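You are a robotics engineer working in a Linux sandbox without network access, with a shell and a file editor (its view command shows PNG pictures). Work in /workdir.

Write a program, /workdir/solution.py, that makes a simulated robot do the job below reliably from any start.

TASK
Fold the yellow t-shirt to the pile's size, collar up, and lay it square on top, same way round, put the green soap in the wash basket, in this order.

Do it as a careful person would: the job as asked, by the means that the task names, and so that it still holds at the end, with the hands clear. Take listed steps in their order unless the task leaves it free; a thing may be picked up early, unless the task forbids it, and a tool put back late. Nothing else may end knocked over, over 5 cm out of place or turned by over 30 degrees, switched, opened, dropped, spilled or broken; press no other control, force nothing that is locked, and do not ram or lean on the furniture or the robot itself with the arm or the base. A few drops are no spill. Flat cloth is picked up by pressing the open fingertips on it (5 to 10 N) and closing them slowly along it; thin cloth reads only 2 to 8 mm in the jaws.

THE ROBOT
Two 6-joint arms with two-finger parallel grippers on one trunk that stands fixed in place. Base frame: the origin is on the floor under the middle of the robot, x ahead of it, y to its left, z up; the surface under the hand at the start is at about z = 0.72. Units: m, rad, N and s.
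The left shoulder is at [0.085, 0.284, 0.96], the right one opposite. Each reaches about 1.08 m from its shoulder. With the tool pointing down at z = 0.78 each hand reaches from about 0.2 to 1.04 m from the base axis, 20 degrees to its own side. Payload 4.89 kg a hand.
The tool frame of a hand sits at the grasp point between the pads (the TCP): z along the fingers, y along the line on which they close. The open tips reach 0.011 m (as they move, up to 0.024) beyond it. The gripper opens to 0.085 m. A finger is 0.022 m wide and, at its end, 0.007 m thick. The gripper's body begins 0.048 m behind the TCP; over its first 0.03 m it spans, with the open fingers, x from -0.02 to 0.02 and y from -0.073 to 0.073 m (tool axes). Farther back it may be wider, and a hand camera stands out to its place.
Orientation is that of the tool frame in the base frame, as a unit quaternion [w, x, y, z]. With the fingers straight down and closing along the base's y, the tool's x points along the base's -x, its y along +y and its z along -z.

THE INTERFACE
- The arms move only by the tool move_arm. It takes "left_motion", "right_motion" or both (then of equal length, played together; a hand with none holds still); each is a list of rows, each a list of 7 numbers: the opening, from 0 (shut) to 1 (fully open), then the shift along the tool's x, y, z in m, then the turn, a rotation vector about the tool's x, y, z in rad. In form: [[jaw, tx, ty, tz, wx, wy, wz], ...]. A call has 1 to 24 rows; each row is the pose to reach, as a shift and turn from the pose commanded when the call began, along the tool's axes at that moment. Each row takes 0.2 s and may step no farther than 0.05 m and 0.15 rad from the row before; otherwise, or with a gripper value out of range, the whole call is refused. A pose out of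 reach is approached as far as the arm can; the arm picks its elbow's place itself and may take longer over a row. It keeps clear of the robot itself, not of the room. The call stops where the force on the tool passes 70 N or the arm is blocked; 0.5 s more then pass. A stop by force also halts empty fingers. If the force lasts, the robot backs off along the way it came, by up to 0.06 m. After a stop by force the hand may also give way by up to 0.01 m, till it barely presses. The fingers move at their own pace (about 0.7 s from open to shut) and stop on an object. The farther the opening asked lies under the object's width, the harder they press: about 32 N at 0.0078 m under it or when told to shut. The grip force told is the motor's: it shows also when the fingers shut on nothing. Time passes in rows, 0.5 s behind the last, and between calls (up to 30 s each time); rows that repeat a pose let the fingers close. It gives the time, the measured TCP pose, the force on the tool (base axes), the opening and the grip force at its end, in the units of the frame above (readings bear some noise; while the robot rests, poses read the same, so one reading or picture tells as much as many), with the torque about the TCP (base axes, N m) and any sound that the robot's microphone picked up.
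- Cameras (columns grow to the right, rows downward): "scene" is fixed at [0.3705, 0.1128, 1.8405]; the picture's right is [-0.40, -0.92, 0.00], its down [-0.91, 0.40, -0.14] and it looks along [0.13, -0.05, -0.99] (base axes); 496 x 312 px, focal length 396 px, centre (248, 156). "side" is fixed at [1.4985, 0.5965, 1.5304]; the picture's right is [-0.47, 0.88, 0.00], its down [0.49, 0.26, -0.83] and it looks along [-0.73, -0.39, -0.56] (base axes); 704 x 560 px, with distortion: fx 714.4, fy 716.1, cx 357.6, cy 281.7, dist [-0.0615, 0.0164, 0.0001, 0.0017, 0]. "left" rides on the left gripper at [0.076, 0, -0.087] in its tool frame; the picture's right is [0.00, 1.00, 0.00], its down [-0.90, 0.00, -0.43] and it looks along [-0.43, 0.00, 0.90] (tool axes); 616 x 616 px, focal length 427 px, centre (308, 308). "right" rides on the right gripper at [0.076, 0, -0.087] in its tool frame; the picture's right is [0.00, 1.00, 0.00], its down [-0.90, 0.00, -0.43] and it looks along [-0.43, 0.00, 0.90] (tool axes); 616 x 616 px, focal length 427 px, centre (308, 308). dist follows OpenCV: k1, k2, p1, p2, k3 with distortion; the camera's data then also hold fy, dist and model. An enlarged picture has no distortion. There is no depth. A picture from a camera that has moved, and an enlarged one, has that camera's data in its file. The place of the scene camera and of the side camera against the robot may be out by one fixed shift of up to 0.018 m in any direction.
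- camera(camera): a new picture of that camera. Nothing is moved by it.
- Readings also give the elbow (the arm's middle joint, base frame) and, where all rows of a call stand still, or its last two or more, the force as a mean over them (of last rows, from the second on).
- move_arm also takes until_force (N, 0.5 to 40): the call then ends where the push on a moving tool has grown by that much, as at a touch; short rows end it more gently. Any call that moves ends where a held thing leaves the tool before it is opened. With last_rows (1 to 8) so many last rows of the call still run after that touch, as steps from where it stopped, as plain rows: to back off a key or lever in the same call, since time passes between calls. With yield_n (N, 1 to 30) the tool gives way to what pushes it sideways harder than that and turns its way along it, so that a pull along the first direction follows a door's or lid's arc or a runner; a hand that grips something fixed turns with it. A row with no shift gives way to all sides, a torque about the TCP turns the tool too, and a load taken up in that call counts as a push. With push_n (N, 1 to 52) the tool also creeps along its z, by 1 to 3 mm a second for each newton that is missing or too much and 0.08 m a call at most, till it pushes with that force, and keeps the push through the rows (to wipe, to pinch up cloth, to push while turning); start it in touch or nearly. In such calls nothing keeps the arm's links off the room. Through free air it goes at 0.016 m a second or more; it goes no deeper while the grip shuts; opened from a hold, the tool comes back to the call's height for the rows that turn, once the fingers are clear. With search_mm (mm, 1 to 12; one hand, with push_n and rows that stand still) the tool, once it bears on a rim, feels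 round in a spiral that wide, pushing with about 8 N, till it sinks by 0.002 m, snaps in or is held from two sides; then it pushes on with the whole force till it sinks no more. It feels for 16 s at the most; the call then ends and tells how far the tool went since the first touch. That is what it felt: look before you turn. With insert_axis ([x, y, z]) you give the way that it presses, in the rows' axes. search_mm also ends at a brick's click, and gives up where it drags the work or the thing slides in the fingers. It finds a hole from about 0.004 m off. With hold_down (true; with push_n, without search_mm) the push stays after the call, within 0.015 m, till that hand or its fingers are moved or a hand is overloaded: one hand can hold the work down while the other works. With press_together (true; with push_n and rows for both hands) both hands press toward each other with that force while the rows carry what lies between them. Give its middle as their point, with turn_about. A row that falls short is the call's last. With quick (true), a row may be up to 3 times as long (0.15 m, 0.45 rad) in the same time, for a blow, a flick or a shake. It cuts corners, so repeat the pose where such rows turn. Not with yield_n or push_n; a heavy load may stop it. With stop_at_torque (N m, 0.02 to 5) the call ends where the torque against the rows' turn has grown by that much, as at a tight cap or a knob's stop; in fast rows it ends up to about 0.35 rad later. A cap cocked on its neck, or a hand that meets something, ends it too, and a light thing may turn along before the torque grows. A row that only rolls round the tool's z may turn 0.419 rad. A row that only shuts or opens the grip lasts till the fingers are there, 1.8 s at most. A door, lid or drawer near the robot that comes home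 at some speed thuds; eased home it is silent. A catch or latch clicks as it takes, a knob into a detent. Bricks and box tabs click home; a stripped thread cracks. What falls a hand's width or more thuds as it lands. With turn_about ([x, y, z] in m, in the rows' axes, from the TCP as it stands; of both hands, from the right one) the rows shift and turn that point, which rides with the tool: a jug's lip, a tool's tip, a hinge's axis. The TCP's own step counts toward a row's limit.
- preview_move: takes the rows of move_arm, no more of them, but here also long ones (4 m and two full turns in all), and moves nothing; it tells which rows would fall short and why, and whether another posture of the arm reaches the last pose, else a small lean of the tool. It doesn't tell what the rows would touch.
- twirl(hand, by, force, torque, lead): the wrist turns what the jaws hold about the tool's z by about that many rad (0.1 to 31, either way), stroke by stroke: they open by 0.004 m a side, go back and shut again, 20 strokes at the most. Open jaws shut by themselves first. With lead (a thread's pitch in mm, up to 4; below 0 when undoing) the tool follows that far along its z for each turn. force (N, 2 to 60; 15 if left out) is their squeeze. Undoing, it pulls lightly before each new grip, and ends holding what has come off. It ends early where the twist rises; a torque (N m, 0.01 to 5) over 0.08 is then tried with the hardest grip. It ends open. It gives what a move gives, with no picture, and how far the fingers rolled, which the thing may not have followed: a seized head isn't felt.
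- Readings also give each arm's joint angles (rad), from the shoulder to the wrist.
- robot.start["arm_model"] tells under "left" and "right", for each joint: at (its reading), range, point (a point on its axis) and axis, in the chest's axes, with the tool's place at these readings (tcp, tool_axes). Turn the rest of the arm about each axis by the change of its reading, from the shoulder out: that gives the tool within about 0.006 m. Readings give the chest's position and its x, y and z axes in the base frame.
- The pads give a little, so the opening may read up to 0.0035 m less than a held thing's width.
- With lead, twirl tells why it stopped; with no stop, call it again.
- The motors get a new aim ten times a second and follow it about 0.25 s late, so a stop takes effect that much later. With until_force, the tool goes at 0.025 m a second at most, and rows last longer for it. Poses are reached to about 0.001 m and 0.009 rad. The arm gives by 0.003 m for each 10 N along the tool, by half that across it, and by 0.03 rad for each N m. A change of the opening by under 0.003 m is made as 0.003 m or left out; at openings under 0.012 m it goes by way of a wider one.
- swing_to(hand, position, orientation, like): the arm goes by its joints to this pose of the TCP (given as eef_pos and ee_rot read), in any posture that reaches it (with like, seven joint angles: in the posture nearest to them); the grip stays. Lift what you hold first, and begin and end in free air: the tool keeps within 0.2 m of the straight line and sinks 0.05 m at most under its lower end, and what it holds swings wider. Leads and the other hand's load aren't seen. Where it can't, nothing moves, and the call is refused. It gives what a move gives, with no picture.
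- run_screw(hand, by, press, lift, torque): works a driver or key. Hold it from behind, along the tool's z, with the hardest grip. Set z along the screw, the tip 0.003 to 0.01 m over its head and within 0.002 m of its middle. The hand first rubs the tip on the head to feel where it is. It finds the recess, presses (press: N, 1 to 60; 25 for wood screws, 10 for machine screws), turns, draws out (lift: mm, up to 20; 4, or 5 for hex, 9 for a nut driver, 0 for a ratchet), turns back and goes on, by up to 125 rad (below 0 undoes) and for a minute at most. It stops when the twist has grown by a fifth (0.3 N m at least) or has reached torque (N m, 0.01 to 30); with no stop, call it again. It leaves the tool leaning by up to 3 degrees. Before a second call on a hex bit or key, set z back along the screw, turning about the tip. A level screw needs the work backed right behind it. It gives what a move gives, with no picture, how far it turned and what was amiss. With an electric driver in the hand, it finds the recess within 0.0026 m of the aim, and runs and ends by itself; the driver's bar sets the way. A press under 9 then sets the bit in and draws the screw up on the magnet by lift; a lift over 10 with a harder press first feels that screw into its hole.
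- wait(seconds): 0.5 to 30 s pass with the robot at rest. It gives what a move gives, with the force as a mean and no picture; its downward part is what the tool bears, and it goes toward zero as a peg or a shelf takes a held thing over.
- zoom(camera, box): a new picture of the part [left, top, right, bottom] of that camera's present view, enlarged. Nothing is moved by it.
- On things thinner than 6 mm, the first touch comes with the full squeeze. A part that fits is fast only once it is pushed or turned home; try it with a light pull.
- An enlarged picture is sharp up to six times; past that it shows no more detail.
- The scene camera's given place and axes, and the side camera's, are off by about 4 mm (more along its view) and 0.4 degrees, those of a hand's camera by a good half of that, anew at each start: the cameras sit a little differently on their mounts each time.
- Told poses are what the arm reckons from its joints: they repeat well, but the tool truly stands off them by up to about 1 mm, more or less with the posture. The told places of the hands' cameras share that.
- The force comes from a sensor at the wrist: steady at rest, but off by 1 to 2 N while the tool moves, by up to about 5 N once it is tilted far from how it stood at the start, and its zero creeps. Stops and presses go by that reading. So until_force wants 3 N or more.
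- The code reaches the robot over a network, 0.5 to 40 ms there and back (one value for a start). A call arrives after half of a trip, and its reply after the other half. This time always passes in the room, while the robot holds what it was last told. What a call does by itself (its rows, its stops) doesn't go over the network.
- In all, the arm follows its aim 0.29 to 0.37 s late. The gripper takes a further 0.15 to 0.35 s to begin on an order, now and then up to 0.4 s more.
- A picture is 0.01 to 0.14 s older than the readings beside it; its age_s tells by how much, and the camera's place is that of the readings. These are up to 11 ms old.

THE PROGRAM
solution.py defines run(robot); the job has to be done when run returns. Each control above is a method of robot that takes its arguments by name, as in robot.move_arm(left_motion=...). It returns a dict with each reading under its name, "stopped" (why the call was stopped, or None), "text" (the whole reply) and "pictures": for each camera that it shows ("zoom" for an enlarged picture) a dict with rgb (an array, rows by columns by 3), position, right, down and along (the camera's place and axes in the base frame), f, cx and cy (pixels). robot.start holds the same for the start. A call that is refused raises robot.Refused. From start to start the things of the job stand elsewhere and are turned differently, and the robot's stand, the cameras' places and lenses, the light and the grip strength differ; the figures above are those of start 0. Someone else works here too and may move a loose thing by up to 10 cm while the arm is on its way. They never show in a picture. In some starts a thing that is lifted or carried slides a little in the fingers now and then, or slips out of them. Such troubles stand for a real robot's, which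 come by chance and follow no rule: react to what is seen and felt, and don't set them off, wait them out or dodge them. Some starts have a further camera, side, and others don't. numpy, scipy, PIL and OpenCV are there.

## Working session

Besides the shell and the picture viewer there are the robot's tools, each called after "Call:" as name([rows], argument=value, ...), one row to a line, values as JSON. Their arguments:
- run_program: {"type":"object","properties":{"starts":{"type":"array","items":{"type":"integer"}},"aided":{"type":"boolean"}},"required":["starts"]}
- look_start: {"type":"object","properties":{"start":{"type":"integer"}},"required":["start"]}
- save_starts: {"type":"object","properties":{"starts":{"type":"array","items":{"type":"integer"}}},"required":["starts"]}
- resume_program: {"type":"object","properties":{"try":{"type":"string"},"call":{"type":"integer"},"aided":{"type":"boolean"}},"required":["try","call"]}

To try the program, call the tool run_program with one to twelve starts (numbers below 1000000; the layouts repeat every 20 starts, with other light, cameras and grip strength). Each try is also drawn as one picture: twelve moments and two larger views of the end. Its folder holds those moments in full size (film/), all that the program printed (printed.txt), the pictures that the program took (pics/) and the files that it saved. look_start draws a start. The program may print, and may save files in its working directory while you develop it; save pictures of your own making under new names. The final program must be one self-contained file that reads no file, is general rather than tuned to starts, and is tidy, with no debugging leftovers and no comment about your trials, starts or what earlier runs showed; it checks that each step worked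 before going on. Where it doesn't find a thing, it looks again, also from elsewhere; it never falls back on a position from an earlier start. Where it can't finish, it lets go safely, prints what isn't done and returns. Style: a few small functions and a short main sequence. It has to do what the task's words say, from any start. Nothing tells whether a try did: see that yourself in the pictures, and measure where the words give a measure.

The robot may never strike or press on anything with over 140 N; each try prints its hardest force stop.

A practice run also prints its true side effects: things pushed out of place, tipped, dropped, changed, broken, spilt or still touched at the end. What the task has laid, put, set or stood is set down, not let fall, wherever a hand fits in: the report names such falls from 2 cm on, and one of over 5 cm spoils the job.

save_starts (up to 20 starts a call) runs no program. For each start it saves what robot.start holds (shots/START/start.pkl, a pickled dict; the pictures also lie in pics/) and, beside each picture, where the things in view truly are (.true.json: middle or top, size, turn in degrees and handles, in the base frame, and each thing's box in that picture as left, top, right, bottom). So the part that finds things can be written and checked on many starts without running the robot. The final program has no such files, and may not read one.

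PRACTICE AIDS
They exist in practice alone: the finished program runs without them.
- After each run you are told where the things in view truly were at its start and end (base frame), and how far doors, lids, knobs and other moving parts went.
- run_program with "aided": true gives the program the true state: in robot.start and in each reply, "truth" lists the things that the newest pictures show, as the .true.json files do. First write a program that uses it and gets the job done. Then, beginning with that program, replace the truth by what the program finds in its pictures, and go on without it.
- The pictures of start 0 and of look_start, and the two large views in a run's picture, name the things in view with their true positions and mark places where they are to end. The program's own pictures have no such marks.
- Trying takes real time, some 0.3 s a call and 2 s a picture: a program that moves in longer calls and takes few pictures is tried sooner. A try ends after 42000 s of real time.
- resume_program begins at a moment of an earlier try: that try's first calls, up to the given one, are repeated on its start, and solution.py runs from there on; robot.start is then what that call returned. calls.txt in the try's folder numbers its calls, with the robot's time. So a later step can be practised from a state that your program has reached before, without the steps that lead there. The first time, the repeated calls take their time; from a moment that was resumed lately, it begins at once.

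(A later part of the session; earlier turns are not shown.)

```bash
cd /workdir; cat dev/main.py
```

```text
"""Fold the yellow t-shirt onto its pile, then put the green soap in the wash basket.

The shirt lies face up, so every fold goes under: two hands pinch the fold line, lift it until
the part beyond hangs free, and lay it back. The last fold is laid straight onto the pile.
"""
from collections import namedtuple

import cv2
import numpy as np
from scipy.spatial import cKDTree
from scipy.spatial.transform import Rotation
from scipy.stats import theilslopes

HANDS = ('left', 'right')
SIDE = {'left': 1, 'right': -1}
OTHER = {'left': 'right', 'right': 'left'}
TABLE = 0.72          # height of the table top
OPEN = 0.085          # widest opening of the jaws
TIPS = 0.024          # how far the nearly shut fingers reach beyond the TCP
CAMERA = np.array([0.076, 0.0, -0.087])   # a hand camera's place in the tool frame
SHEET = 0.0016        # what one pinched sheet of cloth reads in the jaws
SIDE_PINCH = 0.05     # opening from which a side fold is pinched up
SIDE_PRESS = 8.0
HALF_PINCH = 0.06     # the same for the fold across the strip
HALF_PRESS = 10.0
HALF_INSET = 0.038
HALF_LEAN = 0.1
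NARROWER = 0.012
VIEWPOINTS = [(0.52, 0.0), (0.45, -0.4), (0.75, -0.35), (0.62, 0.4), (0.75, 0.0), (0.35, 0.3)]

Pose = namedtuple('Pose', 'position rotation')
Shirt = namedtuple('Shirt', 'frame outline')
Pile = namedtuple('Pile', 'frame length width height')
Box = namedtuple('Box', 'frame length width')


class Unfinished(Exception):
    """A step could not be done."""


class Frame:
    """Axes on the table: u along a thing, v to its left, z up from the table top."""

    def __init__(self, origin=(0.0, 0.0), yaw=0.0):
        self.origin, self.yaw = np.array(origin, float), yaw
        self.axes = np.array([[np.cos(yaw), np.sin(yaw)], [-np.sin(yaw), np.cos(yaw)]])

    def base(self, points):
        return self.origin + np.asarray(points) @ self.axes

    def local(self, points):
        return (np.asarray(points) - self.origin) @ self.axes.T

    def pose(self, u, v, z, turn=0.0, lean=(0.0, 0.0)):
        """Fingertips at (u, v, z), closing along v but for `turn`; the hand leans to +u and +v."""
        rotation = (Rotation.from_euler('z', self.yaw) * Rotation.from_rotvec([-lean[1], lean[0], 0])
                    * Rotation.from_euler('yz', [np.pi, turn]))
        return Pose(np.append(self.base([u, v]), TABLE + z) - rotation.apply([0, 0, TIPS]), rotation)


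def drawn_back(pose, distance):
    return Pose(pose.position - pose.rotation.apply([0, 0, distance]), pose.rotation)


# ---------------------------------------------------------------- moving

class Arms:
    """Moves the hands through waypoints, each a dict from hand to pose."""

    def __init__(self, robot):
        self.robot, self.state = robot, robot.start
        self.jaw = {hand: OPEN for hand in HANDS}

    def pose(self, hand):
        return Pose(np.array(self.state[hand + '_eef_pos']),
                    Rotation.from_quat(np.roll(self.state[hand + '_ee_rot'], -1)))

    def opening(self, hand):
        return self.state[hand + '_opening']

    def motion(self, track):
        """The rows that take the hands from where they are along `track`."""
        rows = {}
        for hand in track[0]:
            position, rotation = self.pose(hand)
            back = rotation.inv()
            rows[hand + '_motion'] = [
                [self.jaw[hand] / OPEN, *back.apply(point[hand].position - position).tolist(),
                 *(back * point[hand].rotation).as_rotvec().tolist()] for point in track]
        return rows

    def reaches(self, *waypoints):
        return 'fall short' not in self.robot.preview_move(**self.motion(waypoints))['text']

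    def next_rows(self, waypoints, step):
        """Up to one call's worth of even steps, and the waypoints that are left after them."""
        here, track = {hand: self.pose(hand) for hand in waypoints[0]}, []
        for index, goal in enumerate(waypoints):
            shift = {h: goal[h].position - here[h].position for h in here}
            turn = {h: (here[h].rotation.inv() * goal[h].rotation).as_rotvec() for h in here}
            count = 1 + int(max(max(np.linalg.norm(shift[h]) / step, np.linalg.norm(turn[h]) / 0.14)
                                for h in here))
            for share in np.arange(1, count + 1) / count:
                if len(track) == 24:
                    return track, waypoints[index:]
                track.append({h: Pose(here[h].position + share * shift[h],
                                      here[h].rotation * Rotation.from_rotvec(share * turn[h]))
                              for h in here})
            here = goal
        return track, ()

    def try_move(self, *waypoints, step=0.048, jaw=None, **options):
        """Moves, and returns why the robot stopped early, if it did."""
        if jaw is not None:
            self.jaw.update(dict.fromkeys(waypoints[0], jaw))
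        while waypoints:
            track, waypoints = self.next_rows(waypoints, step)
            self.state = self.robot.move_arm(**self.motion(track), **options)
            if self.state['stopped']:
                return self.state['stopped']
        return None

    def move(self, *waypoints, **options):
        stopped = self.try_move(*waypoints, **options)
        if stopped:
            raise Unfinished(stopped)

    def grip(self, hands, openings, **options):
        """Takes the jaws through these openings while the hands stay where they are."""
        rows = [[float(opening) / OPEN, 0, 0, 0, 0, 0, 0] for opening in openings]
        self.state = self.robot.move_arm(**{hand + '_motion': rows for hand in hands}, **options)
        self.jaw.update(dict.fromkeys(hands, float(openings[-1])))


def aside(hand):
    """A place on the hand's own side, out of the other's way and view."""
    return Frame().pose(0.5, 0.45 * SIDE[hand], 0.3)


# ---------------------------------------------------------------- seeing

def colour_masks(rgb):
    """Masks of the yellow cloth, the brown basket and what is green."""
    hsv = cv2.cvtColor(cv2.GaussianBlur(rgb, (3, 3), 0).astype(np.float32) / 255, cv2.COLOR_RGB2HSV)
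    hue, saturation, value = np.moveaxis(hsv, -1, 0)
    cloth = (hue > 36) & (hue < 70) & (saturation > 0.5) & (value > 0.35)
    divide = np.clip(np.median(hue[cloth]) - 10, 32, 42) if cloth.sum() > 3000 else 38
    return {'yellow': (hue > divide) & (hue < 72) & (saturation > 0.42) & (value > 0.12),
            'brown': (hue > 5) & (hue <= divide) & (saturation > 0.3) & (value > 0.08),
            'green': (hue > 90) & (hue < 170) & (saturation > 0.25) & (value > 0.15)}


def on_plane(picture, pixels, height):
    """Where the rays through these pixels meet the level `height` above the table."""
    x, y = ((pixels + 0.5 - [picture['cx'], picture['cy']]) / picture['f']).T
    rays = np.outer(x, picture['right']) + np.outer(y, picture['down']) + picture['along']
    eye = np.array(picture['position'])
    return eye[:2] + rays[:, :2] * ((TABLE + height - eye[2]) / rays[:, 2:])


def in_full_view(picture, pixels):
    """Whether a contour keeps clear of the picture's border and of the open fingers."""
    rows, columns = picture['rgb'].shape[:2]
    x, y = ((pixels - [picture['cx'], picture['cy']]) / picture['f']).T
    return (pixels.min() > 1 and (pixels < [columns - 2, rows - 2]).all()
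            and not ((y > 0.16) & (np.abs(x) > 0.31)).any())


def patches(picture, colour, height, area):
    """(outline on the table, whether it is seen whole) of each patch whose area is in range."""
    masks = colour_masks(picture['rgb'])
    mask = cv2.morphologyEx(masks[colour].astype(np.uint8), cv2.MORPH_OPEN, np.ones((3, 3), np.uint8))
    found = []
    for contour in cv2.findContours(mask, cv2.RETR_EXTERNAL, cv2.CHAIN_APPROX_NONE)[0]:
        pixels = contour[:, 0]
        outline, whole = on_plane(picture, pixels, height), in_full_view(picture, pixels)
        if not area[0] * (1 if whole else 0.4) < cv2.contourArea(outline.astype(np.float32)) < area[1]:
            continue
        rim = cv2.drawContours(np.zeros_like(mask), [contour], -1, 1, 9) > 0
        if colour == 'yellow' or masks['yellow'][rim].mean() < 0.25:     # else it is a print on a shirt
            found.append((outline, whole))
    return found


def view_pose(spot, height):
    """A pose whose camera has `spot` in the middle of its free field, from `height` above it."""
    back = 0.0 if height < 0.5 else 0.2
    rotation = Frame().pose(0, 0, 0, lean=(0.21 - 0.85 * np.arctan2(back, height), 0)).rotation
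    return Pose(np.array([spot[0] - back, spot[1], TABLE + height]) - rotation.apply(CAMERA), rotation)


def look(arms, spot, height):
    """A picture from above `spot`, taken by the hand on that side."""
    hand = 'left' if spot[1] > -0.13 else 'right'
    spot = np.array(spot, float)
    for _ in range(8):
        if arms.reaches({hand: view_pose(spot, height), OTHER[hand]: aside(OTHER[hand])}):
            break
        spot += 0.15 * (np.array([0.55, 0.3 * SIDE[hand]]) - spot)
    arms.move({hand: view_pose(spot, height), OTHER[hand]: aside(OTHER[hand])}, jaw=OPEN)
    return arms.robot.camera(camera=hand)['pictures'][hand]


def find(arms, name, guess, colour, top, area, distance):
    """The outline of a thing, looked for at `guess`, and elsewhere if it is not there."""
    for spot in [guess] + sorted(VIEWPOINTS, key=lambda point: np.linalg.norm(np.subtract(point, guess))):
        for _ in range(3):
            found = patches(look(arms, spot, top + distance), colour, top, area)
            if not found:
                break
            outline, whole = min(found, key=lambda patch: np.linalg.norm(middle(patch[0]) - spot))
            if whole and np.linalg.norm(middle(outline) - spot) < 0.15 * distance:
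                return outline
            spot = middle(outline)
    raise Unfinished(f'the {name} was not found')


def middle(outline):
    return (outline.min(axis=0) + outline.max(axis=0)) / 2


def span(points, u):
    """The right and left edge of an outline at `u`."""
    v = points[np.abs(points[:, 0] - u) < 0.006, 1]
    return np.array([v.min(), v.max()])


def fit_box(outline):
    """The smallest rectangle round an outline; its u runs along it, away from the robot."""
    corners = cv2.boxPoints(cv2.minAreaRect(outline.astype(np.float32))).astype(float)
    short, long = sorted((corners[1] - corners[0], corners[2] - corners[1]), key=np.linalg.norm)
    yaw = (np.arctan2(long[1], long[0]) + np.pi / 2) % np.pi - np.pi / 2
    return Box(Frame(corners.mean(axis=0), yaw), np.linalg.norm(long), np.linalg.norm(short))


def fit_shirt(outline, yaw=0.0):
    """A symmetric outline in its own frame: u runs up its middle line from the near end."""
    frame = Frame(middle(outline), yaw)
    for _ in range(4):
        points = frame.local(outline)
        u = np.arange(points[:, 0].min() + 0.035, points[:, 0].max() - 0.05, 0.005)
        v = np.array([span(points, at).mean() for at in u])
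        slope = theilslopes(v, u)[0]
        frame = Frame(frame.base([0, np.median(v - slope * u)]), frame.yaw + np.arctan(slope))
    points = frame.local(outline)
    near_end = np.median(points[(np.abs(points[:, 1]) < 0.07) & (points[:, 0] < 0), 0])
    frame = Frame(frame.base([near_end, 0]), frame.yaw)
    return Shirt(frame, frame.local(outline))


def follow(frame, template, outline):
    """The frame in which `template` lies on `outline`, and the share of it that does."""
    tree = cKDTree(outline)
    for reach in np.geomspace(0.06, 0.005, 40):
        distance, nearest = tree.query(frame.base(template))
        close = distance <= max(reach, np.median(distance))
        ours, theirs = template[close], outline[nearest[close]]
        moments = (ours - ours.mean(axis=0)).T @ (theirs - theirs.mean(axis=0))
        yaw = np.arctan2(moments[0, 1] - moments[1, 0], np.trace(moments))
        frame = Frame(theirs.mean(axis=0) - Frame(yaw=yaw).base(ours.mean(axis=0)), yaw)
    return frame, np.mean(distance < 0.01)


def find_cloth(arms, guess):
    return find(arms, 't-shirt', guess, 'yellow', 0.006, (0.06, 0.25), 0.55)


def find_pile(arms, guess, height):
    outline = find(arms, 'pile', guess, 'yellow', height - 0.012, (0.028, 0.075), 0.42)
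    frame, points = fit_shirt(outline, fit_box(outline).frame.yaw)
    length, width = np.ptp(points, axis=0)
    return Pile(Frame(frame.base([middle(points)[0], 0]), frame.yaw), length, width, height)


def measure_pile(arms):
    """Finds the pile, feels how high it is, and measures it at that height."""
    frame = find_pile(arms, VIEWPOINTS[1], 0.04).frame
    arms.move({'right': frame.pose(0, 0, 0.16)}, {'right': frame.pose(0, 0, 0.075)}, jaw=0.03)
    if not arms.try_move({'right': frame.pose(0, 0, 0.005)}, step=0.002, until_force=4):
        raise Unfinished('the top of the pile was not felt')
    height = arms.pose('right').position[2] - TIPS - TABLE
    arms.move({'right': frame.pose(0, 0, 0.16)})
    return find_pile(arms, frame.origin, height)


# ---------------------------------------------------------------- folding

def pinch(arms, poses, opening, force, sheets):
    """Presses the open fingertips on the cloth and draws them together, until each hand holds."""
    for attempt in range(4):
        arms.move({hand: drawn_back(pose, 0.004) for hand, pose in poses.items()}, jaw=opening)
        arms.grip(poses, [opening] * 6, push_n=force)
        arms.grip(poses, np.arange(opening - 0.0036, 0.0125, -0.0036), push_n=force)
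        arms.grip(poses, [0.0])
        needed = sheets if attempt < 2 else 1
        poses = {hand: pose for hand, pose in poses.items() if arms.opening(hand) < (needed - 0.3) * SHEET}
        if not poses:
            return
        arms.grip(poses, [opening])
        arms.move({hand: drawn_back(pose, 0.012) for hand, pose in poses.items()})
        opening, force = min(opening + 0.007, OPEN), force + 1.5
    raise Unfinished('the cloth could not be pinched up')


def let_go(arms, opening=0.035):
    arms.grip(HANDS, [opening])
    arms.move({hand: drawn_back(arms.pose(hand), 0.05) for hand in HANDS}, step=0.03)


def fold_side(arms, shirt, side, line, lift):
    """Folds under what lies beyond `line` on the left (side 1) or right (-1) of the shirt."""
    far, near = HANDS[::side]
    beside = shirt.outline[np.abs(side * shirt.outline[:, 1] - line - SIDE_PINCH / 2) < 0.004]
    along = {far: beside[:, 0].max() - 0.018, near: 0.028}

    def hands(v, z, tilt=0.0):
        return {far: shirt.frame.pose(along[far], side * v, z, lean=(0, side * tilt)),
                near: shirt.frame.pose(along[near], side * v, z, lean=(0.4 * tilt, 0.7 * side * tilt))}

    apart = {hand: shirt.frame.pose(along[hand], side * line + 0.14 * SIDE[hand], 0.18) for hand in HANDS}
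    arms.move(apart, hands(line, 0.07), hands(line, 0.025), jaw=SIDE_PINCH)
    pinch(arms, hands(line, 0.004), SIDE_PINCH, SIDE_PRESS, 2)
    arms.move(hands(line - 0.01, 0.025), hands(line - lift - 0.01, lift, 0.3),
              hands(line - lift - 0.01, lift, 0.3), hands(line + (0.015 if side > 0 else 0.005), 0.016, 0.6), step=0.027)
    let_go(arms)
    arms.move(hands(line, 0.12), apart)


def fold_sides(arms, shirt, width):
    """Folds both sides under, and returns the strip that is left."""
    line = width / 2 + 0.005
    lift = shirt.outline[:, 1].max() - line - SIDE_PINCH / 2 + 0.03
    fold_side(arms, shirt, 1, line, lift)
    centre = shirt.frame.base([shirt.outline[:, 0].max() / 2, 0])
    outline = find_cloth(arms, centre)
    frame, fit = follow(shirt.frame, shirt.outline[shirt.outline[:, 1] < 0.03], outline)
    if fit < 0.6:
        raise Unfinished('the shirt does not lie flat after the first fold')
    fold_side(arms, Shirt(frame, shirt.outline), -1, line, min(lift, 2 * line - SIDE_PINCH / 2 - 0.01))
    return fit_shirt(find_cloth(arms, centre), frame.yaw)


def pair(frame, u, v, z, half, lean=0.0, left_lean=HALF_LEAN):
    """Both hands side by side across a strip, closing along it, their cameras outward."""
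    return {'left': frame.pose(u, v + half, z, -np.pi / 2, (lean, left_lean)),
            'right': frame.pose(u, v - half, z, np.pi / 2, (lean, -HALF_LEAN))}


def first_in_reach(arms, before, choices):
    for choice in choices:
        if arms.reaches(*before, choice):
            return choice
    raise Unfinished('the pile is out of reach')


def fold_onto_pile(arms, strip, pile):
    """Lifts the strip by its middle and lays it, the hem half under, on the pile."""
    upper = pile.length - 0.003
    fold = strip.outline[:, 0].max() - upper
    edges = span(strip.outline, fold)
    v, half = edges.mean(), np.ptp(edges) / 2 - HALF_INSET
    hanging = upper - HALF_PINCH / 2
    high = pile.height + hanging + 0.03
    end = -pile.length / 2 + HALF_PINCH / 2 - 0.006
    start = end + hanging + 0.025

    arms.move(pair(strip.frame, fold, v, 0.18, 0.14), pair(strip.frame, fold, v, 0.08, half),
              pair(strip.frame, fold, v, 0.035, half), jaw=HALF_PINCH)
    lifted = pair(strip.frame, fold, v, high, half)
    above = first_in_reach(arms, [lifted], (pair(pile.frame, start, 0, high, half, -0.4, out)
                                            for out in (HALF_LEAN, 0.3, 0.5, 0.7)))
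    leans = [(lean, out) for lean in (-0.4, -0.1, 0.2, 0.4, 0.6, 0.8) for out in (HALF_LEAN, 0.4)]
    lean = next((lean for lean in leans if arms.reaches(
        lifted, above, pair(pile.frame, end - 0.025, 0, pile.height + 0.02, half, *lean))), leans[-1])
    touching = {hand: Pose(pose.position - [0, 0, 0.03], pose.rotation) for hand, pose in above.items()}

    pinch(arms, pair(strip.frame, fold, v, 0.01, half), HALF_PINCH, HALF_PRESS, 2)
    arms.move(pair(strip.frame, fold, v, 0.03, half), lifted, step=0.035)
    arms.move(above, step=0.035)
    arms.move(touching, pair(pile.frame, end, 0, pile.height + 0.02, half, *lean), step=0.025)
    let_go(arms, 0.04)
    arms.move(above)


def check_stack(arms, pile):
    """Prints it if the folded shirt does not lie square on the pile."""
    points = pile.frame.local(find(arms, 'pile', pile.frame.origin, 'yellow', pile.height + 0.015, (0.028, 0.12), 0.42))
    over = (np.abs(points).max(axis=0) - [pile.length / 2, pile.width / 2]).max()
    if over > 0.02:
        print(f'Not done well: the folded shirt stands {100 * over:.1f} cm over the edge of the pile.')


# ---------------------------------------------------------------- the soap

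def find_soap(arms, guess):
    return fit_box(find(arms, 'soap', guess, 'green', 0.036, (0.0015, 0.009), 0.27))


def find_basket(arms, guess):
    return fit_box(find(arms, 'wash basket', guess, 'brown', 0.06, (0.035, 0.1), 0.42))


def pick_soap(arms, hand, soap):
    """Takes the soap across its width; False if it was not there to take."""
    arms.move({hand: soap.frame.pose(0, 0, 0.12), OTHER[hand]: aside(OTHER[hand])},
              {hand: soap.frame.pose(0, 0, 0.05), OTHER[hand]: aside(OTHER[hand])}, jaw=OPEN)
    found = patches(arms.robot.camera(camera=hand)['pictures'][hand], 'green', 0.036, (0.0015, 0.012))
    there = any(np.linalg.norm(middle(outline) - soap.frame.origin) < 0.025 for outline, _ in found)
    if there and not arms.try_move({hand: soap.frame.pose(0, 0, 0.005)}, until_force=6):
        arms.grip([hand], [0.0])
        if holds_soap(arms, hand):
            return True
        arms.grip([hand], [OPEN])
    arms.move({hand: drawn_back(arms.pose(hand), 0.1)})
    return False


def holds_soap(arms, hand):
    return arms.opening(hand) > 0.025


def set_down(arms, hand, soap, spot, rim):
    """Carries the soap low over the table, over a rim that high, and sets it down; False if it slipped out."""
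    there = Frame(spot, soap.frame.yaw)
    way = spot - soap.frame.origin
    before_rim = Frame(spot - way * min(1.0, 0.24 / np.linalg.norm(way)), soap.frame.yaw)
    route = [soap.frame.pose(0, 0, 0.025), before_rim.pose(0, 0, 0.025), before_rim.pose(0, 0, rim + 0.03),
             there.pose(0, 0, rim + 0.03), there.pose(0, 0, 0.02)]
    carried = not arms.try_move(*({hand: pose} for pose in route), step=0.035) and holds_soap(arms, hand)
    if holds_soap(arms, hand):
        position, rotation = arms.pose(hand)
        arms.try_move({hand: Pose(np.append(position[:2], TABLE + TIPS), rotation)}, step=0.002, until_force=4)
    arms.grip([hand], [OPEN])
    arms.move({hand: drawn_back(arms.pose(hand), 0.12)})
    return carried


def lies_in(basket, soap):
    return (np.abs(basket.frame.local(soap.frame.origin)) < [basket.length / 2, basket.width / 2]).all()


def put_soap_in_basket(arms, relay):
    """The left hand sets the soap in the basket; what it cannot reach, the right brings to `relay`."""
    guess, basket_spot, set_in = VIEWPOINTS[2], VIEWPOINTS[3], False
    for _ in range(10):
        basket = find_basket(arms, basket_spot)
        basket_spot = basket.frame.origin
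        soap = find_soap(arms, guess)
        guess = soap.frame.origin
        if set_in and lies_in(basket, soap):
            return
        hand = 'left' if guess[1] > -0.13 and arms.reaches({'left': soap.frame.pose(0, 0, 0.005)}) else 'right'
        if pick_soap(arms, hand, soap):
            carried = set_down(arms, hand, soap, *((basket_spot, 0.06) if hand == 'left' else (relay, 0.0)))
            set_in, guess = carried and hand == 'left', arms.pose(hand).position[:2]
    raise Unfinished('the soap could not be carried to the basket')


# ---------------------------------------------------------------- the job

def let_go_safely(arms):
    """Lowers what is held until it touches, opens the hands and takes them away."""
    for hand in HANDS:
        position, rotation = arms.pose(hand)
        if arms.jaw[hand] == 0.0 and arms.opening(hand) > SHEET / 2:
            arms.try_move({hand: Pose(np.append(position[:2], TABLE + TIPS + 0.01), rotation)}, until_force=4)
    arms.grip(HANDS, [OPEN])
    arms.try_move({hand: drawn_back(arms.pose(hand), 0.1) for hand in HANDS})
    arms.try_move({hand: aside(hand) for hand in HANDS})


def run(robot):
    arms = Arms(robot)
    to_do = ['folding the t-shirt onto the pile', 'putting the soap in the wash basket']
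    try:
        pile = measure_pile(arms)
        shirt = fit_shirt(find_cloth(arms, VIEWPOINTS[0]))
        strip = fold_sides(arms, shirt, pile.width - NARROWER)
        pile = find_pile(arms, pile.frame.origin, pile.height)
        fold_onto_pile(arms, strip, pile)
        check_stack(arms, pile)
        to_do.pop(0)
        put_soap_in_basket(arms, np.array([0.7, shirt.frame.origin[1]]))
        arms.move({hand: aside(hand) for hand in HANDS})
    except (Unfinished, robot.Refused) as reason:
        print(f'Not done: {" and ".join(to_do)} ({reason}).')
        let_go_safely(arms)
```

```bash
cd /workdir; cat dev/log.py; echo ------; cat dev/v1.py; echo -----; cat dev/sum.py; echo ----; cat dev/mo.py; ls runs | tail -30
```

```text
# ================= dev overlay
import os,re,sys,time,builtins
T0=time.time()
def start_no(): return int(re.search(r'start(\d+)',os.getcwd()).group(1))
def note(*a):
    if 'start' not in os.getcwd(): return builtins.print(*a) if os.environ.get('V') else None
    with open('log.txt','a') as f: builtins.print(*a,file=f)
def mm(x): return np.round(np.array(x,float)*1000).astype(int).tolist()
class Spy:
    def __init__(s,r):
        s.r=r; s.start=r.start; s.Refused=r.Refused; s.truth={}; s.take(r.start); s.n=0; s.npre=0
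    def take(s,rep):
        T={}
        for t in rep.get('truth') or []:
            if 'centre' in t and (t['name'] not in T or t['centre'][2]>T[t['name']]['centre'][2]): T[t['name']]=t
        s.truth.update(T)
    def move_arm(s,**k):
        L=s.r.move_arm(**k); s.n+=1; f=sys._getframe(1); names=[]
        while f and len(names)<5: names.append(f.f_code.co_name); f=f.f_back
        names=[n for n in names if n not in('try_move','move','run','main_run','<module>','w')][:2]
        note('m','<'.join(names),{x:y for x,y in k.items() if 'motion' not in x} or '','t=%.1f w=%.0f'%(L['time_s'],time.time()-T0),*['| %s %s F=%s o=%.1f g=%.0f'%(h[0],mm(L[h+'_eef_pos']),L[h+'_force'],1e3*L[h+'_opening'],L[h+'_gripper_force']) for h in HANDS if h+'_motion' in k],'STOP '+L['stopped'] if L['stopped'] else '')
        if names and names[0] in('fold_side','fold_onto_pile','let_go') and (names[0]=='let_go' and len(k['left_motion'])>1 or k['left_motion'][-1][0]==0):
            P=(np.array(L['left_eef_pos'])+L['right_eef_pos'])/2; P[2]=(P[2]+0.72)/2
            s.zoom_at('side',P,0.27 if 'fold_side' in names else 0.19)
        return L
    def preview_move(s,**k):
        L=s.r.preview_move(**k); note('  pre',L['text'][:230].replace('\n',' ')) if 'fall short' in L['text'] else None; return L
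    def camera(s,camera):
        L=s.r.camera(camera=camera); s.take(L); return L
    def zoom_at(s,c,P,rad):
        pic=s.start['pictures'].get(c) or s.start['pictures'].get('scene')
        if c not in s.start['pictures']: c='scene'
        d=np.array(P)-pic['position']; z=d@pic['along']; u=pic['cx']+pic['f']*(d@pic['right'])/z; v=pic['cy']+pic['f']*(d@pic['down'])/z; k=rad*pic['f']/z
        H,W=pic['rgb'].shape[:2]
        try: s.take(s.r.zoom(camera=c,box=[int(max(0,u-k)),int(max(0,v-k)),int(min(W,u+k)),int(min(H,v+k))]))
        except s.Refused as e: note('zoom refused',e)
def true_shirt(S):
    c=np.array(S.truth['yellow t-shirt']['own_corners']); d=c[0]-c[1]; return Frame(((c[0]+c[1])/2)[:2],np.arctan2(d[1],d[0])-np.pi/2)
def true_pile(S):
    p=S.truth['folded yellow t-shirt']; return Frame(p['centre'][:2],np.radians(p['yaw']+90))
def diff(a,b): return 'du,dv %s dyaw %.1f'%(mm(b.local(a.origin)),np.degrees(a.yaw-b.yaw))
def report(S,F,tag):
    t=S.truth.get('yellow t-shirt')
    if not t: return
    f=lambda P:[mm([*F.local(p[:2]),p[2]-TABLE]) for p in P]
    note('##',tag,'outline',f(t['corners']),'own',f(t['own_corners']),'neck',f([t['neck']]),'top',t['top_z'],t['lies_open'])

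main_run=run; _fs=fit_shirt; _fop=fold_onto_pile; _cs=check_stack; _fo=follow
def follow(frame,template,outline):
    f,q=_fo(frame,template,outline); P=f.local(outline); note('## follow',diff(f,frame),'fit %.2f'%q,[mm(span(P,u)) for u in (0.03,0.12,0.22,0.3,0.38)]); report(SPY,f,'fold1'); return f,q
def fold_onto_pile(arms,strip,pile):
    P=strip.outline; note('## strip len',mm(P[:,0].max()),[mm(span(P,u)) for u in (0.03,0.12,0.22,0.3,0.38)],'pile',mm(pile[1:]),diff(pile.frame,true_pile(SPY))); report(SPY,strip.frame,'strip')
    SPY.zoom_at('side',[*strip.frame.base([0.22,0]),0.73],0.26); _fop(arms,strip,pile)
def check_stack(arms,pile):
    _cs(arms,pile); G=true_pile(SPY); SPY.zoom_at('side',[*G.origin,0.77],0.17); report(SPY,G,'end'); note('## call',SPY.n)
def run(robot):
    global SPY
    SPY=Spy(robot); globals().update(VARIANTS.get(start_no(),{})); note('## variant',VARIANTS.get(start_no())); main_run(SPY)
------
def V(sp,sn,hp,hn,ins=0.038,lean=0.1): return dict(SIDE_PINCH=sp,SIDE_PRESS=sn,HALF_PINCH=hp,HALF_PRESS=hn,HALF_INSET=ins,HALF_LEAN=lean)
VARIANTS={178:V(.05,8,.06,10),238:V(.05,8,.07,10),98:V(.04,8,.06,14),
 1021:V(.04,8,.06,10),1022:V(.05,10,.06,14),1024:V(.06,8,.07,14),1026:V(.05,6,.05,10),1027:V(.05,8,.06,10),
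 1028:V(.04,11,.06,10,0.042,0.14),1029:V(.05,8,.06,8,0.03,0.05),1034:V(.06,10,.07,10,0.042,0.14),1037:V(.045,8,.05,14)}
-----
import sys,glob,re
for d in sorted(glob.glob(f'/workdir/runs/{sys.argv[1]}_start*'),key=lambda d:int(d.split('start')[1])):
    print('==',d.split('/')[-1]); out=''; prev=''
    for l in open(d+'/log.txt'):
        og=' '.join('%s%s/%s'%x for x in re.findall(r'\| (\w) \[.*?\] F=\[.*?\] o=([\d.]+) g=(\d+)',l))
        if l.startswith('##'):
            if out: print('  ',out); out=''
            if not re.search(sys.argv[2] if len(sys.argv)>2 else 'XXX',l): print('  ',l[3:].strip()[:260].replace(', ',','))
        elif 'STOP' in l and 'until_force' not in l: out+=' [STOP '+l.split('STOP')[1].strip()[11:75]+' '+og+']'
        elif l.startswith('m grip<pinch') and 'push_n' not in l and 'push_n' in prev: out+=' P('+og+')'
        elif l.startswith('m grip<let_go'): out+=' end('+pog+')'
        if l.startswith('m'): prev=l; pog=og
    print('  ',out,open(d+'/printed.txt').read()[:300])
----
import sys,glob,cv2,numpy as np,os
# usage: mo.py ncol width  run:idx,idx ...   (idx = position among the program's pictures, 000_* left out)
nc=int(sys.argv[1]); w=int(sys.argv[2]); h=int(w*0.8); ims=[]
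for a in sys.argv[3:]:
    run,idx=a.split(':'); fs=[f for f in sorted(glob.glob(f'/workdir/runs/{run}/pics/*.png')) if not os.path.basename(f).startswith('000')]
    for i in idx.split(','):
        try: f=fs[int(i)] if i.lstrip('-').isdigit() else f'/workdir/runs/{run}/{i}'
        except IndexError: f=None
        im=np.zeros((h,w,3),np.uint8)
        if f and os.path.exists(f):
            r=cv2.imread(f)
            if r.shape[:2]==(616,616): r=r[:493]
            k=min(w/r.shape[1],h/r.shape[0]); r=cv2.resize(r,None,fx=k,fy=k,interpolation=cv2.INTER_AREA); im[:r.shape[0],:r.shape[1]]=r[:h,:w]
            cv2.putText(im,run.split('start')[1]+':'+os.path.basename(f)[:-4],(3,14),0,0.5,(0,0,255),1)
        ims.append(im)
while len(ims)%nc: ims.append(np.zeros((h,w,3),np.uint8))
cv2.imwrite('/workdir/dev/v.png',np.vstack([np.hstack(ims[i:i+nc]) for i in range(0,len(ims),nc)]))
006_start218
006_start238
006_start38
006_start58
006_start78
006_start98
007_start1001
007_start1002
007_start1003
007_start1004
007_start1006
007_start1007
007_start1008
007_start1009
007_start1012
007_start1014
007_start1017
007_start1019
008_start1021
008_start1022
008_start1024
008_start1026
008_start1027
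008_start1028
008_start1029
008_start1034
008_start1037
008_start178
008_start238
008_start98
```

```bash
cd /workdir; ls runs/008_start1026 runs/008_start1026/pics; python dev/sum.py 008 'follow|fold1|call'
```

```text
runs/008_start1026:
calls.txt
film
film.png
log.txt
pics
printed.txt
solution.py

runs/008_start1026/pics:
000_left.json
000_left.png
000_right.json
000_right.png
000_scene.json
000_scene.png
000_side.json
000_side.png
003_right.json
003_right.png
006_right.json
006_right.png
014_right.json
014_right.png
018_left.json
018_left.png
021_left.json
021_left.png
031_zoom.json
031_zoom.png
035_zoom.json
035_zoom.png
040_left.json
040_left.png
049_zoom.json
049_zoom.png
053_zoom.json
053_zoom.png
058_left.json
058_left.png
061_right.json
061_right.png
062_zoom.json
062_zoom.png
078_zoom.json
078_zoom.png
081_zoom.json
081_zoom.png
083_zoom.json
083_zoom.png
087_zoom.json
087_zoom.png
092_right.json
092_right.png
093_zoom.json
093_zoom.png
096_left.json
096_left.png
099_left.json
099_left.png
103_right.json
103_right.png
106_right.json
106_right.png
108_right.json
108_right.png
113_left.json
113_left.png
116_right.json
116_right.png
119_right.json
119_right.png
122_right.json
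122_right.png
133_left.json
133_left.png
136_left.json
136_left.png
139_left.json
139_left.png
150_left.json
150_left.png
153_left.json
153_left.png
== 008_start98
   variant {'SIDE_PINCH': 0.04,'SIDE_PRESS': 8,'HALF_PINCH': 0.06,'HALF_PRESS': 14,'HALF_INSET': 0.038,'HALF_LEAN': 0.1}
    P(l5.6/5 r6.8/4) end(l3.6/36 r3.2/36)
    P(l5.6/5 r3.6/14) end(l3.6/36 r3.6/14)
   strip len 435 [[-88,90],[-89,89],[-90,89],[-88,89],[-89,93]] pile [224,187,39] du,dv [-2,-3] dyaw -0.3
   strip outline [[421,87,9],[5,85,15],[10,-93,10],[424,-88,15]] own [[2,26,2],[5,-39,2],[346,45,5],[345,-58,1]] neck [[430,-2,2]] top 0.742 0.52
    P(l8.0/13 r8.0/18) end(l7.6/12 r7.6/16)
   end outline [[88,92,63],[-111,84,64],[-116,-86,63],[93,-96,58]] own [[80,33,52],[76,-34,51],[36,43,61],[35,-15,47]] neck [[97,-6,43]] top 0.794 0.28
    
== 008_start178
   variant {'SIDE_PINCH': 0.05,'SIDE_PRESS': 8,'HALF_PINCH': 0.06,'HALF_PRESS': 10,'HALF_INSET': 0.038,'HALF_LEAN': 0.1}
    P(l4.2/41 r6.8/15) end(l4.2/40 r6.5/14)
    P(l4.9/6 r4.9/7) end(l4.6/4 r4.6/5)
   strip len 436 [[-98,95],[-94,96],[-95,94],[-94,93],[-97,97]] pile [225,188,40] du,dv [3,1] dyaw 0.2
   strip outline [[405,97,4],[-2,96,3],[4,-103,15],[415,-99,4]] own [[-3,51,2],[2,-38,2],[342,45,7],[341,-42,1]] neck [[425,-7,2]] top 0.742 0.55
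    P(l8.0/21 r7.2/28) end(l7.2/17 r6.8/26)
   end outline [[87,107,41],[-113,89,59],[-105,-96,63],[84,-104,70]] own [[93,62,51],[98,-48,53],[33,36,53],[25,-21,47]] neck [[96,-6,54]] top 0.797 0.29
    
== 008_start238
   variant {'SIDE_PINCH': 0.05,'SIDE_PRESS': 8,'HALF_PINCH': 0.07,'HALF_PRESS': 10,'HALF_INSET': 0.038,'HALF_LEAN': 0.1}
    P(l4.5/8 r5.3/7) end(l4.5/7 r4.7/6)
    P(l6.5/10 r4.5/10) end(l6.0/9 r4.5/10)
   strip len 437 [[-95,96],[-94,93],[-88,92],[-93,92],[-95,95]] pile [226,189,39] du,dv [0,-3] dyaw 0.0
   strip outline [[420,99,4],[7,99,9],[10,-98,3],[429,-87,16]] own [[4,42,2],[5,-40,1],[356,49,6],[351,-49,1]] neck [[435,0,2]] top 0.743 0.55
    P(l7.5/17 r7.5/27) end(l7.3/15 r7.3/26)
   end outline [[92,91,55],[-106,83,61],[-106,-92,65],[93,-108,53]] own [[89,64,45],[82,-48,53],[42,18,64],[45,23,46]] neck [[103,-18,43]] top 0.797 0.3
    Not done well: the folded shirt stands 2.1 cm over the edge of the pile.

== 008_start1021
   variant {'SIDE_PINCH': 0.04,'SIDE_PRESS': 8,'HALF_PINCH': 0.06,'HALF_PRESS': 10,'HALF_INSET': 0.038,'HALF_LEAN': 0.1}
    P(l6.0/4 r6.7/5) end(l3.5/36 r3.2/36)
    P(l3.5/36 r7.3/11) end(l3.5/36 r6.5/8)
   strip len 437 [[-92,94],[-91,91],[-92,91],[-90,90],[-90,92]] pile [225,187,39] du,dv [-6,-1] dyaw -0.0
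   strip outline [[422,94,9],[4,97,12],[7,-90,10],[422,-78,15]] own [[-1,33,2],[1,-41,2],[348,57,5],[345,-57,1]] neck [[430,7,2]] top 0.741 0.54
    P(l7.5/18 r8.5/20) end(l7.3/16 r7.5/17)
   end outline [[-108,96,58],[-115,-85,52],[74,-93,42],[76,102,56]] own [[83,39,50],[81,-31,53],[22,46,57],[29,6,48]] neck [[89,7,47]] top 0.798 0.28
    [STOP row 10 (right hand): the held thing left the tool; the commanded r0.0/30] 
== 008_start1022
   variant {'SIDE_PINCH': 0.05,'SIDE_PRESS': 10,'HALF_PINCH': 0.06,'HALF_PRESS': 14,'HALF_INSET': 0.038,'HALF_LEAN': 0.1}
    P(l4.5/24 r6.0/18) end(l4.5/24 r5.7/18)
    P(l3.9/24 r3.9/24) end(l3.9/24 r3.9/24)
   strip len 434 [[-98,98],[-97,96],[-94,95],[-93,93],[-99,94]] pile [228,190,40] du,dv [2,-4] dyaw 0.7
   strip outline [[411,92,7],[3,100,7],[3,-100,3],[409,-101,9]] own [[2,43,2],[-1,-40,1],[341,46,7],[338,23,14]] neck [[426,-11,2]] top 0.748 0.55
    [STOP row 7 (left hand): the held thing left the tool; the commanded p l35.7/1 r33.9/1] P(l7.5/17 r8.1/23) end(l7.2/16 r7.2/20)
   end outline [[-110,87,67],[-108,-101,65],[81,-119,45],[83,95,48]] own [[70,32,50],[85,-59,47],[50,4,56],[36,-9,57]] neck [[98,-21,43]] top 0.8 0.3
    Not done well: the folded shirt stands 2.6 cm over the edge of the pile.

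== 008_start1024
   variant {'SIDE_PINCH': 0.06,'SIDE_PRESS': 8,'HALF_PINCH': 0.07,'HALF_PRESS': 14,'HALF_INSET': 0.038,'HALF_LEAN': 0.1}
    P(l4.1/20 r6.3/16) end(l4.1/21 r5.9/15)
    P(l4.4/20 r4.8/21) end(l4.4/21 r4.8/21)
   strip len 432 [[-92,92],[-93,93],[-88,92],[-89,89],[-93,89]] pile [224,187,40] du,dv [-1,0] dyaw 0.3
   strip outline [[422,83,17],[5,93,13],[5,-91,3],[410,-92,4]] own [[5,32,2],[2,-32,1],[349,47,9],[333,30,7]] neck [[428,-2,2]] top 0.744 0.52
    P(l9.2/21 r8.5/16) end(l8.1/19 r7.8/14)
   end outline [[77,108,50],[-110,81,57],[-108,-90,61],[75,-109,43]] own [[79,47,55],[87,-33,52],[38,28,70],[23,35,68]] neck [[97,-9,44]] top 0.798 0.29
    
== 008_start1026
   variant {'SIDE_PINCH': 0.05,'SIDE_PRESS': 6,'HALF_PINCH': 0.05,'HALF_PRESS': 10,'HALF_INSET': 0.038,'HALF_LEAN': 0.1}
    P(l5.2/4 r5.2/4) end(l4.8/4 r4.4/2)
    P(l5.2/4 r5.2/5) end(l5.2/5 r4.8/4)
   strip len 437 [[-98,98],[-95,95],[-92,93],[-93,92],[-95,96]] pile [227,189,40] du,dv [1,2] dyaw -0.1
   strip outline [[421,91,9],[5,100,11],[6,-98,5],[418,-95,10]] own [[2,46,1],[0,-40,1],[350,53,6],[345,-53,1]] neck [[431,2,2]] top 0.742 0.55
    P(l7.6/16 r8.4/11) end(l7.6/16 r7.6/9)
   end outline [[94,89,56],[-105,95,62],[-102,-83,57],[78,-117,54]] own [[71,29,44],[83,-106,30],[48,-2,59],[34,15,54]] neck [[96,1,44]] top 0.8 0.29
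    Not done well: the folded shirt stands 2.2 cm over the edge of the pile.

== 008_start1027
   variant {'SIDE_PINCH': 0.05,'SIDE_PRESS': 8,'HALF_PINCH': 0.06,'HALF_PRESS': 10,'HALF_INSET': 0.038,'HALF_LEAN': 0.1}
    P(l4.3/34 r4.3/7) end(l4.0/35 r4.3/6)
    P(l6.8/17 r5.2/35) end(l6.5/16 r4.9/35)
   strip len 434 [[-90,88],[-91,89],[-88,89],[-89,89],[-93,91]] pile [223,187,40] du,dv [0,-1] dyaw -0.2
   strip outline [[419,81,17],[6,87,13],[4,-93,9],[416,-93,4]] own [[2,24,2],[1,-43,1],[346,53,6],[348,-54,1]] neck [[429,-6,2]] top 0.746 0.51
    P(l7.9/19 r7.6/26) end(l7.2/16 r6.8/22)
   end outline [[75,104,46],[-116,84,62],[-104,-91,68],[78,-102,53]] own [[78,32,49],[88,-57,50],[24,51,56],[41,-16,46]] neck [[96,-4,43]] top 0.795 0.29
    
== 008_start1028
   variant {'SIDE_PINCH': 0.04,'SIDE_PRESS': 11,'HALF_PINCH': 0.06,'HALF_PRESS': 10,'HALF_INSET': 0.042,'HALF_LEAN': 0.14}
    P(l3.7/22 r4.1/22) end(l3.7/22 r4.1/22)
    P(l5.9/3 r5.9/4) end(l3.7/22 r4.1/22)
   strip len 434 [[-91,115],[-89,88],[-87,88],[-87,86],[-86,92]] pile [222,185,41] du,dv [1,-4] dyaw 0.3
   strip outline [[22,116,4],[6,-95,20],[421,-90,14],[417,84,9]] own [[17,105,2],[1,-34,2],[344,46,4],[345,-63,2]] neck [[428,-5,2]] top 0.747 0.53
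    P(l8.5/21 r7.8/21) end(l7.0/19 r6.7/17)
   end outline [[-98,79,70],[-107,-91,56],[90,-104,53],[82,84,54]] own [[88,32,49],[91,-38,54],[30,44,59],[35,-2,47]] neck [[97,-14,49]] top 0.799 0.27
    
== 008_start1029
   variant {'SIDE_PINCH': 0.05,'SIDE_PRESS': 8,'HALF_PINCH': 0.06,'HALF_PRESS': 8,'HALF_INSET': 0.03,'HALF_LEAN': 0.05}
    P(l4.8/7 r4.8/8) end(l4.4/6 r4.8/8)
    P(l3.6/30 r5.3/6) end(l3.2/30 r4.8/6)
   strip len 438 [[-94,91],[-92,93],[-94,93],[-94,93],[-94,97]] pile [225,188,39] du,dv [3,1] dyaw 0.4
   strip outline [[412,93,6],[0,86,13],[5,-100,10],[421,-93,10]] own [[-1,35,2],[-1,-32,2],[341,55,7],[341,-42,1]] neck [[428,-13,2]] top 0.742 0.54
    P(l10.1/29 r7.6/15) end(l9.7/27 r7.1/15)
   end outline [[89,100,42],[-105,88,54],[-104,-93,57],[94,-96,50]] own [[94,76,49],[105,-64,48],[27,39,63],[41,0,49]] neck [[93,-12,49]] top 0.797 0.29
    Not done well: the folded shirt stands 2.2 cm over the edge of the pile.

== 008_start1034
   variant {'SIDE_PINCH': 0.06,'SIDE_PRESS': 10,'HALF_PINCH': 0.07,'HALF_PRESS': 10,'HALF_INSET': 0.042,'HALF_LEAN': 0.14}
    P(l4.3/35 r5.1/10) end(l4.3/34 r4.9/9)
    P(l4.3/6 r6.5/13) end(l4.3/6 r6.5/12)
   strip len 435 [[-96,95],[-94,94],[-94,91],[-92,92],[-94,96]] pile [224,187,40] du,dv [-3,2] dyaw 0.3
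   strip outline [[409,96,3],[1,96,3],[4,-95,2],[412,-89,2]] own [[-1,49,2],[2,-36,1],[345,50,5],[346,-44,1]] neck [[428,4,2]] top 0.746 0.54
    [STOP row 14 (left hand): the held thing left the tool; the commanded  l23.5/0 r18.4/2] P(l6.7/28 r6.7/23) end(l6.5/27 r6.7/22)
   end outline [[72,108,61],[-110,91,72],[-109,-85,55],[77,-102,55]] own [[82,68,56],[90,-45,49],[41,28,59],[34,30,46]] neck [[93,5,45]] top 0.804 0.29
    [STOP row 8 (right hand): the held thing left the tool; the commanded  r0.0/28] 
== 008_start1037
   variant {'SIDE_PINCH': 0.045,'SIDE_PRESS': 8,'HALF_PINCH': 0.05,'HALF_PRESS': 14,'HALF_INSET': 0.038,'HALF_LEAN': 0.1}
    P(l4.0/22 r5.2/5) end(l3.6/23 r4.4/4)
    P(l4.4/22 r6.4/6) end(l4.4/22 r4.8/2)
   strip len 437 [[-91,121],[-89,89],[-91,89],[-90,91],[-92,95]] pile [224,187,41] du,dv [0,0] dyaw 0.2
   strip outline [[24,121,9],[8,-95,11],[421,-89,12],[415,95,8]] own [[19,108,2],[2,-32,1],[337,26,11],[330,55,19]] neck [[428,0,2]] top 0.749 0.53
    P(l6.4/18 r7.5/13) end(l6.0/17 r7.2/12)
   end outline [[91,76,55],[-106,86,69],[-119,-84,54],[85,-102,60]] own [[79,60,54],[81,-42,49],[38,16,69],[18,45,74]] neck [[91,-14,43]] top 0.8 0.27
    
```

```bash
cd /workdir; cat > dev/endv.py <<'EOF'
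import sys,glob,cv2,numpy as np,os,json
# usage: endv.py PREFIX [ncol] [w]: the picture of check_stack (right hand) cropped, and the zoom right after it
pre=sys.argv[1]; sel=sys.argv[2].split(',') if len(sys.argv)>2 and sys.argv[2]!='all' else None
w=int(sys.argv[3]) if len(sys.argv)>3 else 400; nc=int(sys.argv[4]) if len(sys.argv)>4 else 4
ims=[]
for d in sorted(glob.glob(f'/workdir/runs/{pre}_start*'),key=lambda d:int(d.split('start')[1])):
    n=d.split('start')[1]
    if sel and n not in sel: continue
    fs=sorted(glob.glob(d+'/pics/*.png')); z=[i for i,f in enumerate(fs) if 'zoom' in f]
    if not z: continue
    for f in (fs[z[-1]-1],fs[z[-1]]):
        r=cv2.imread(f)
        if 'zoom' not in f:
            H=r.shape[0]; r=r[int(H*.1):int(H*.72),int(H*.19):int(H*.81)]
        r=cv2.resize(r,(w,w),interpolation=cv2.INTER_AREA); cv2.putText(r,n,(3,16),0,0.6,(0,0,255),2); ims.append(r)
while len(ims)%nc: ims.append(np.zeros((w,w,3),np.uint8))
cv2.imwrite('/workdir/dev/v.png',np.vstack([np.hstack(ims[i:i+nc]) for i in range(0,len(ims),nc)]))
EOF
python dev/endv.py 008 98,178,238,1021,1022,1024 420; cp dev/v.png dev/v2.png; python dev/endv.py 008 1026,1027,1028,1029,1034,1037 420
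```

```text
(no output)
```

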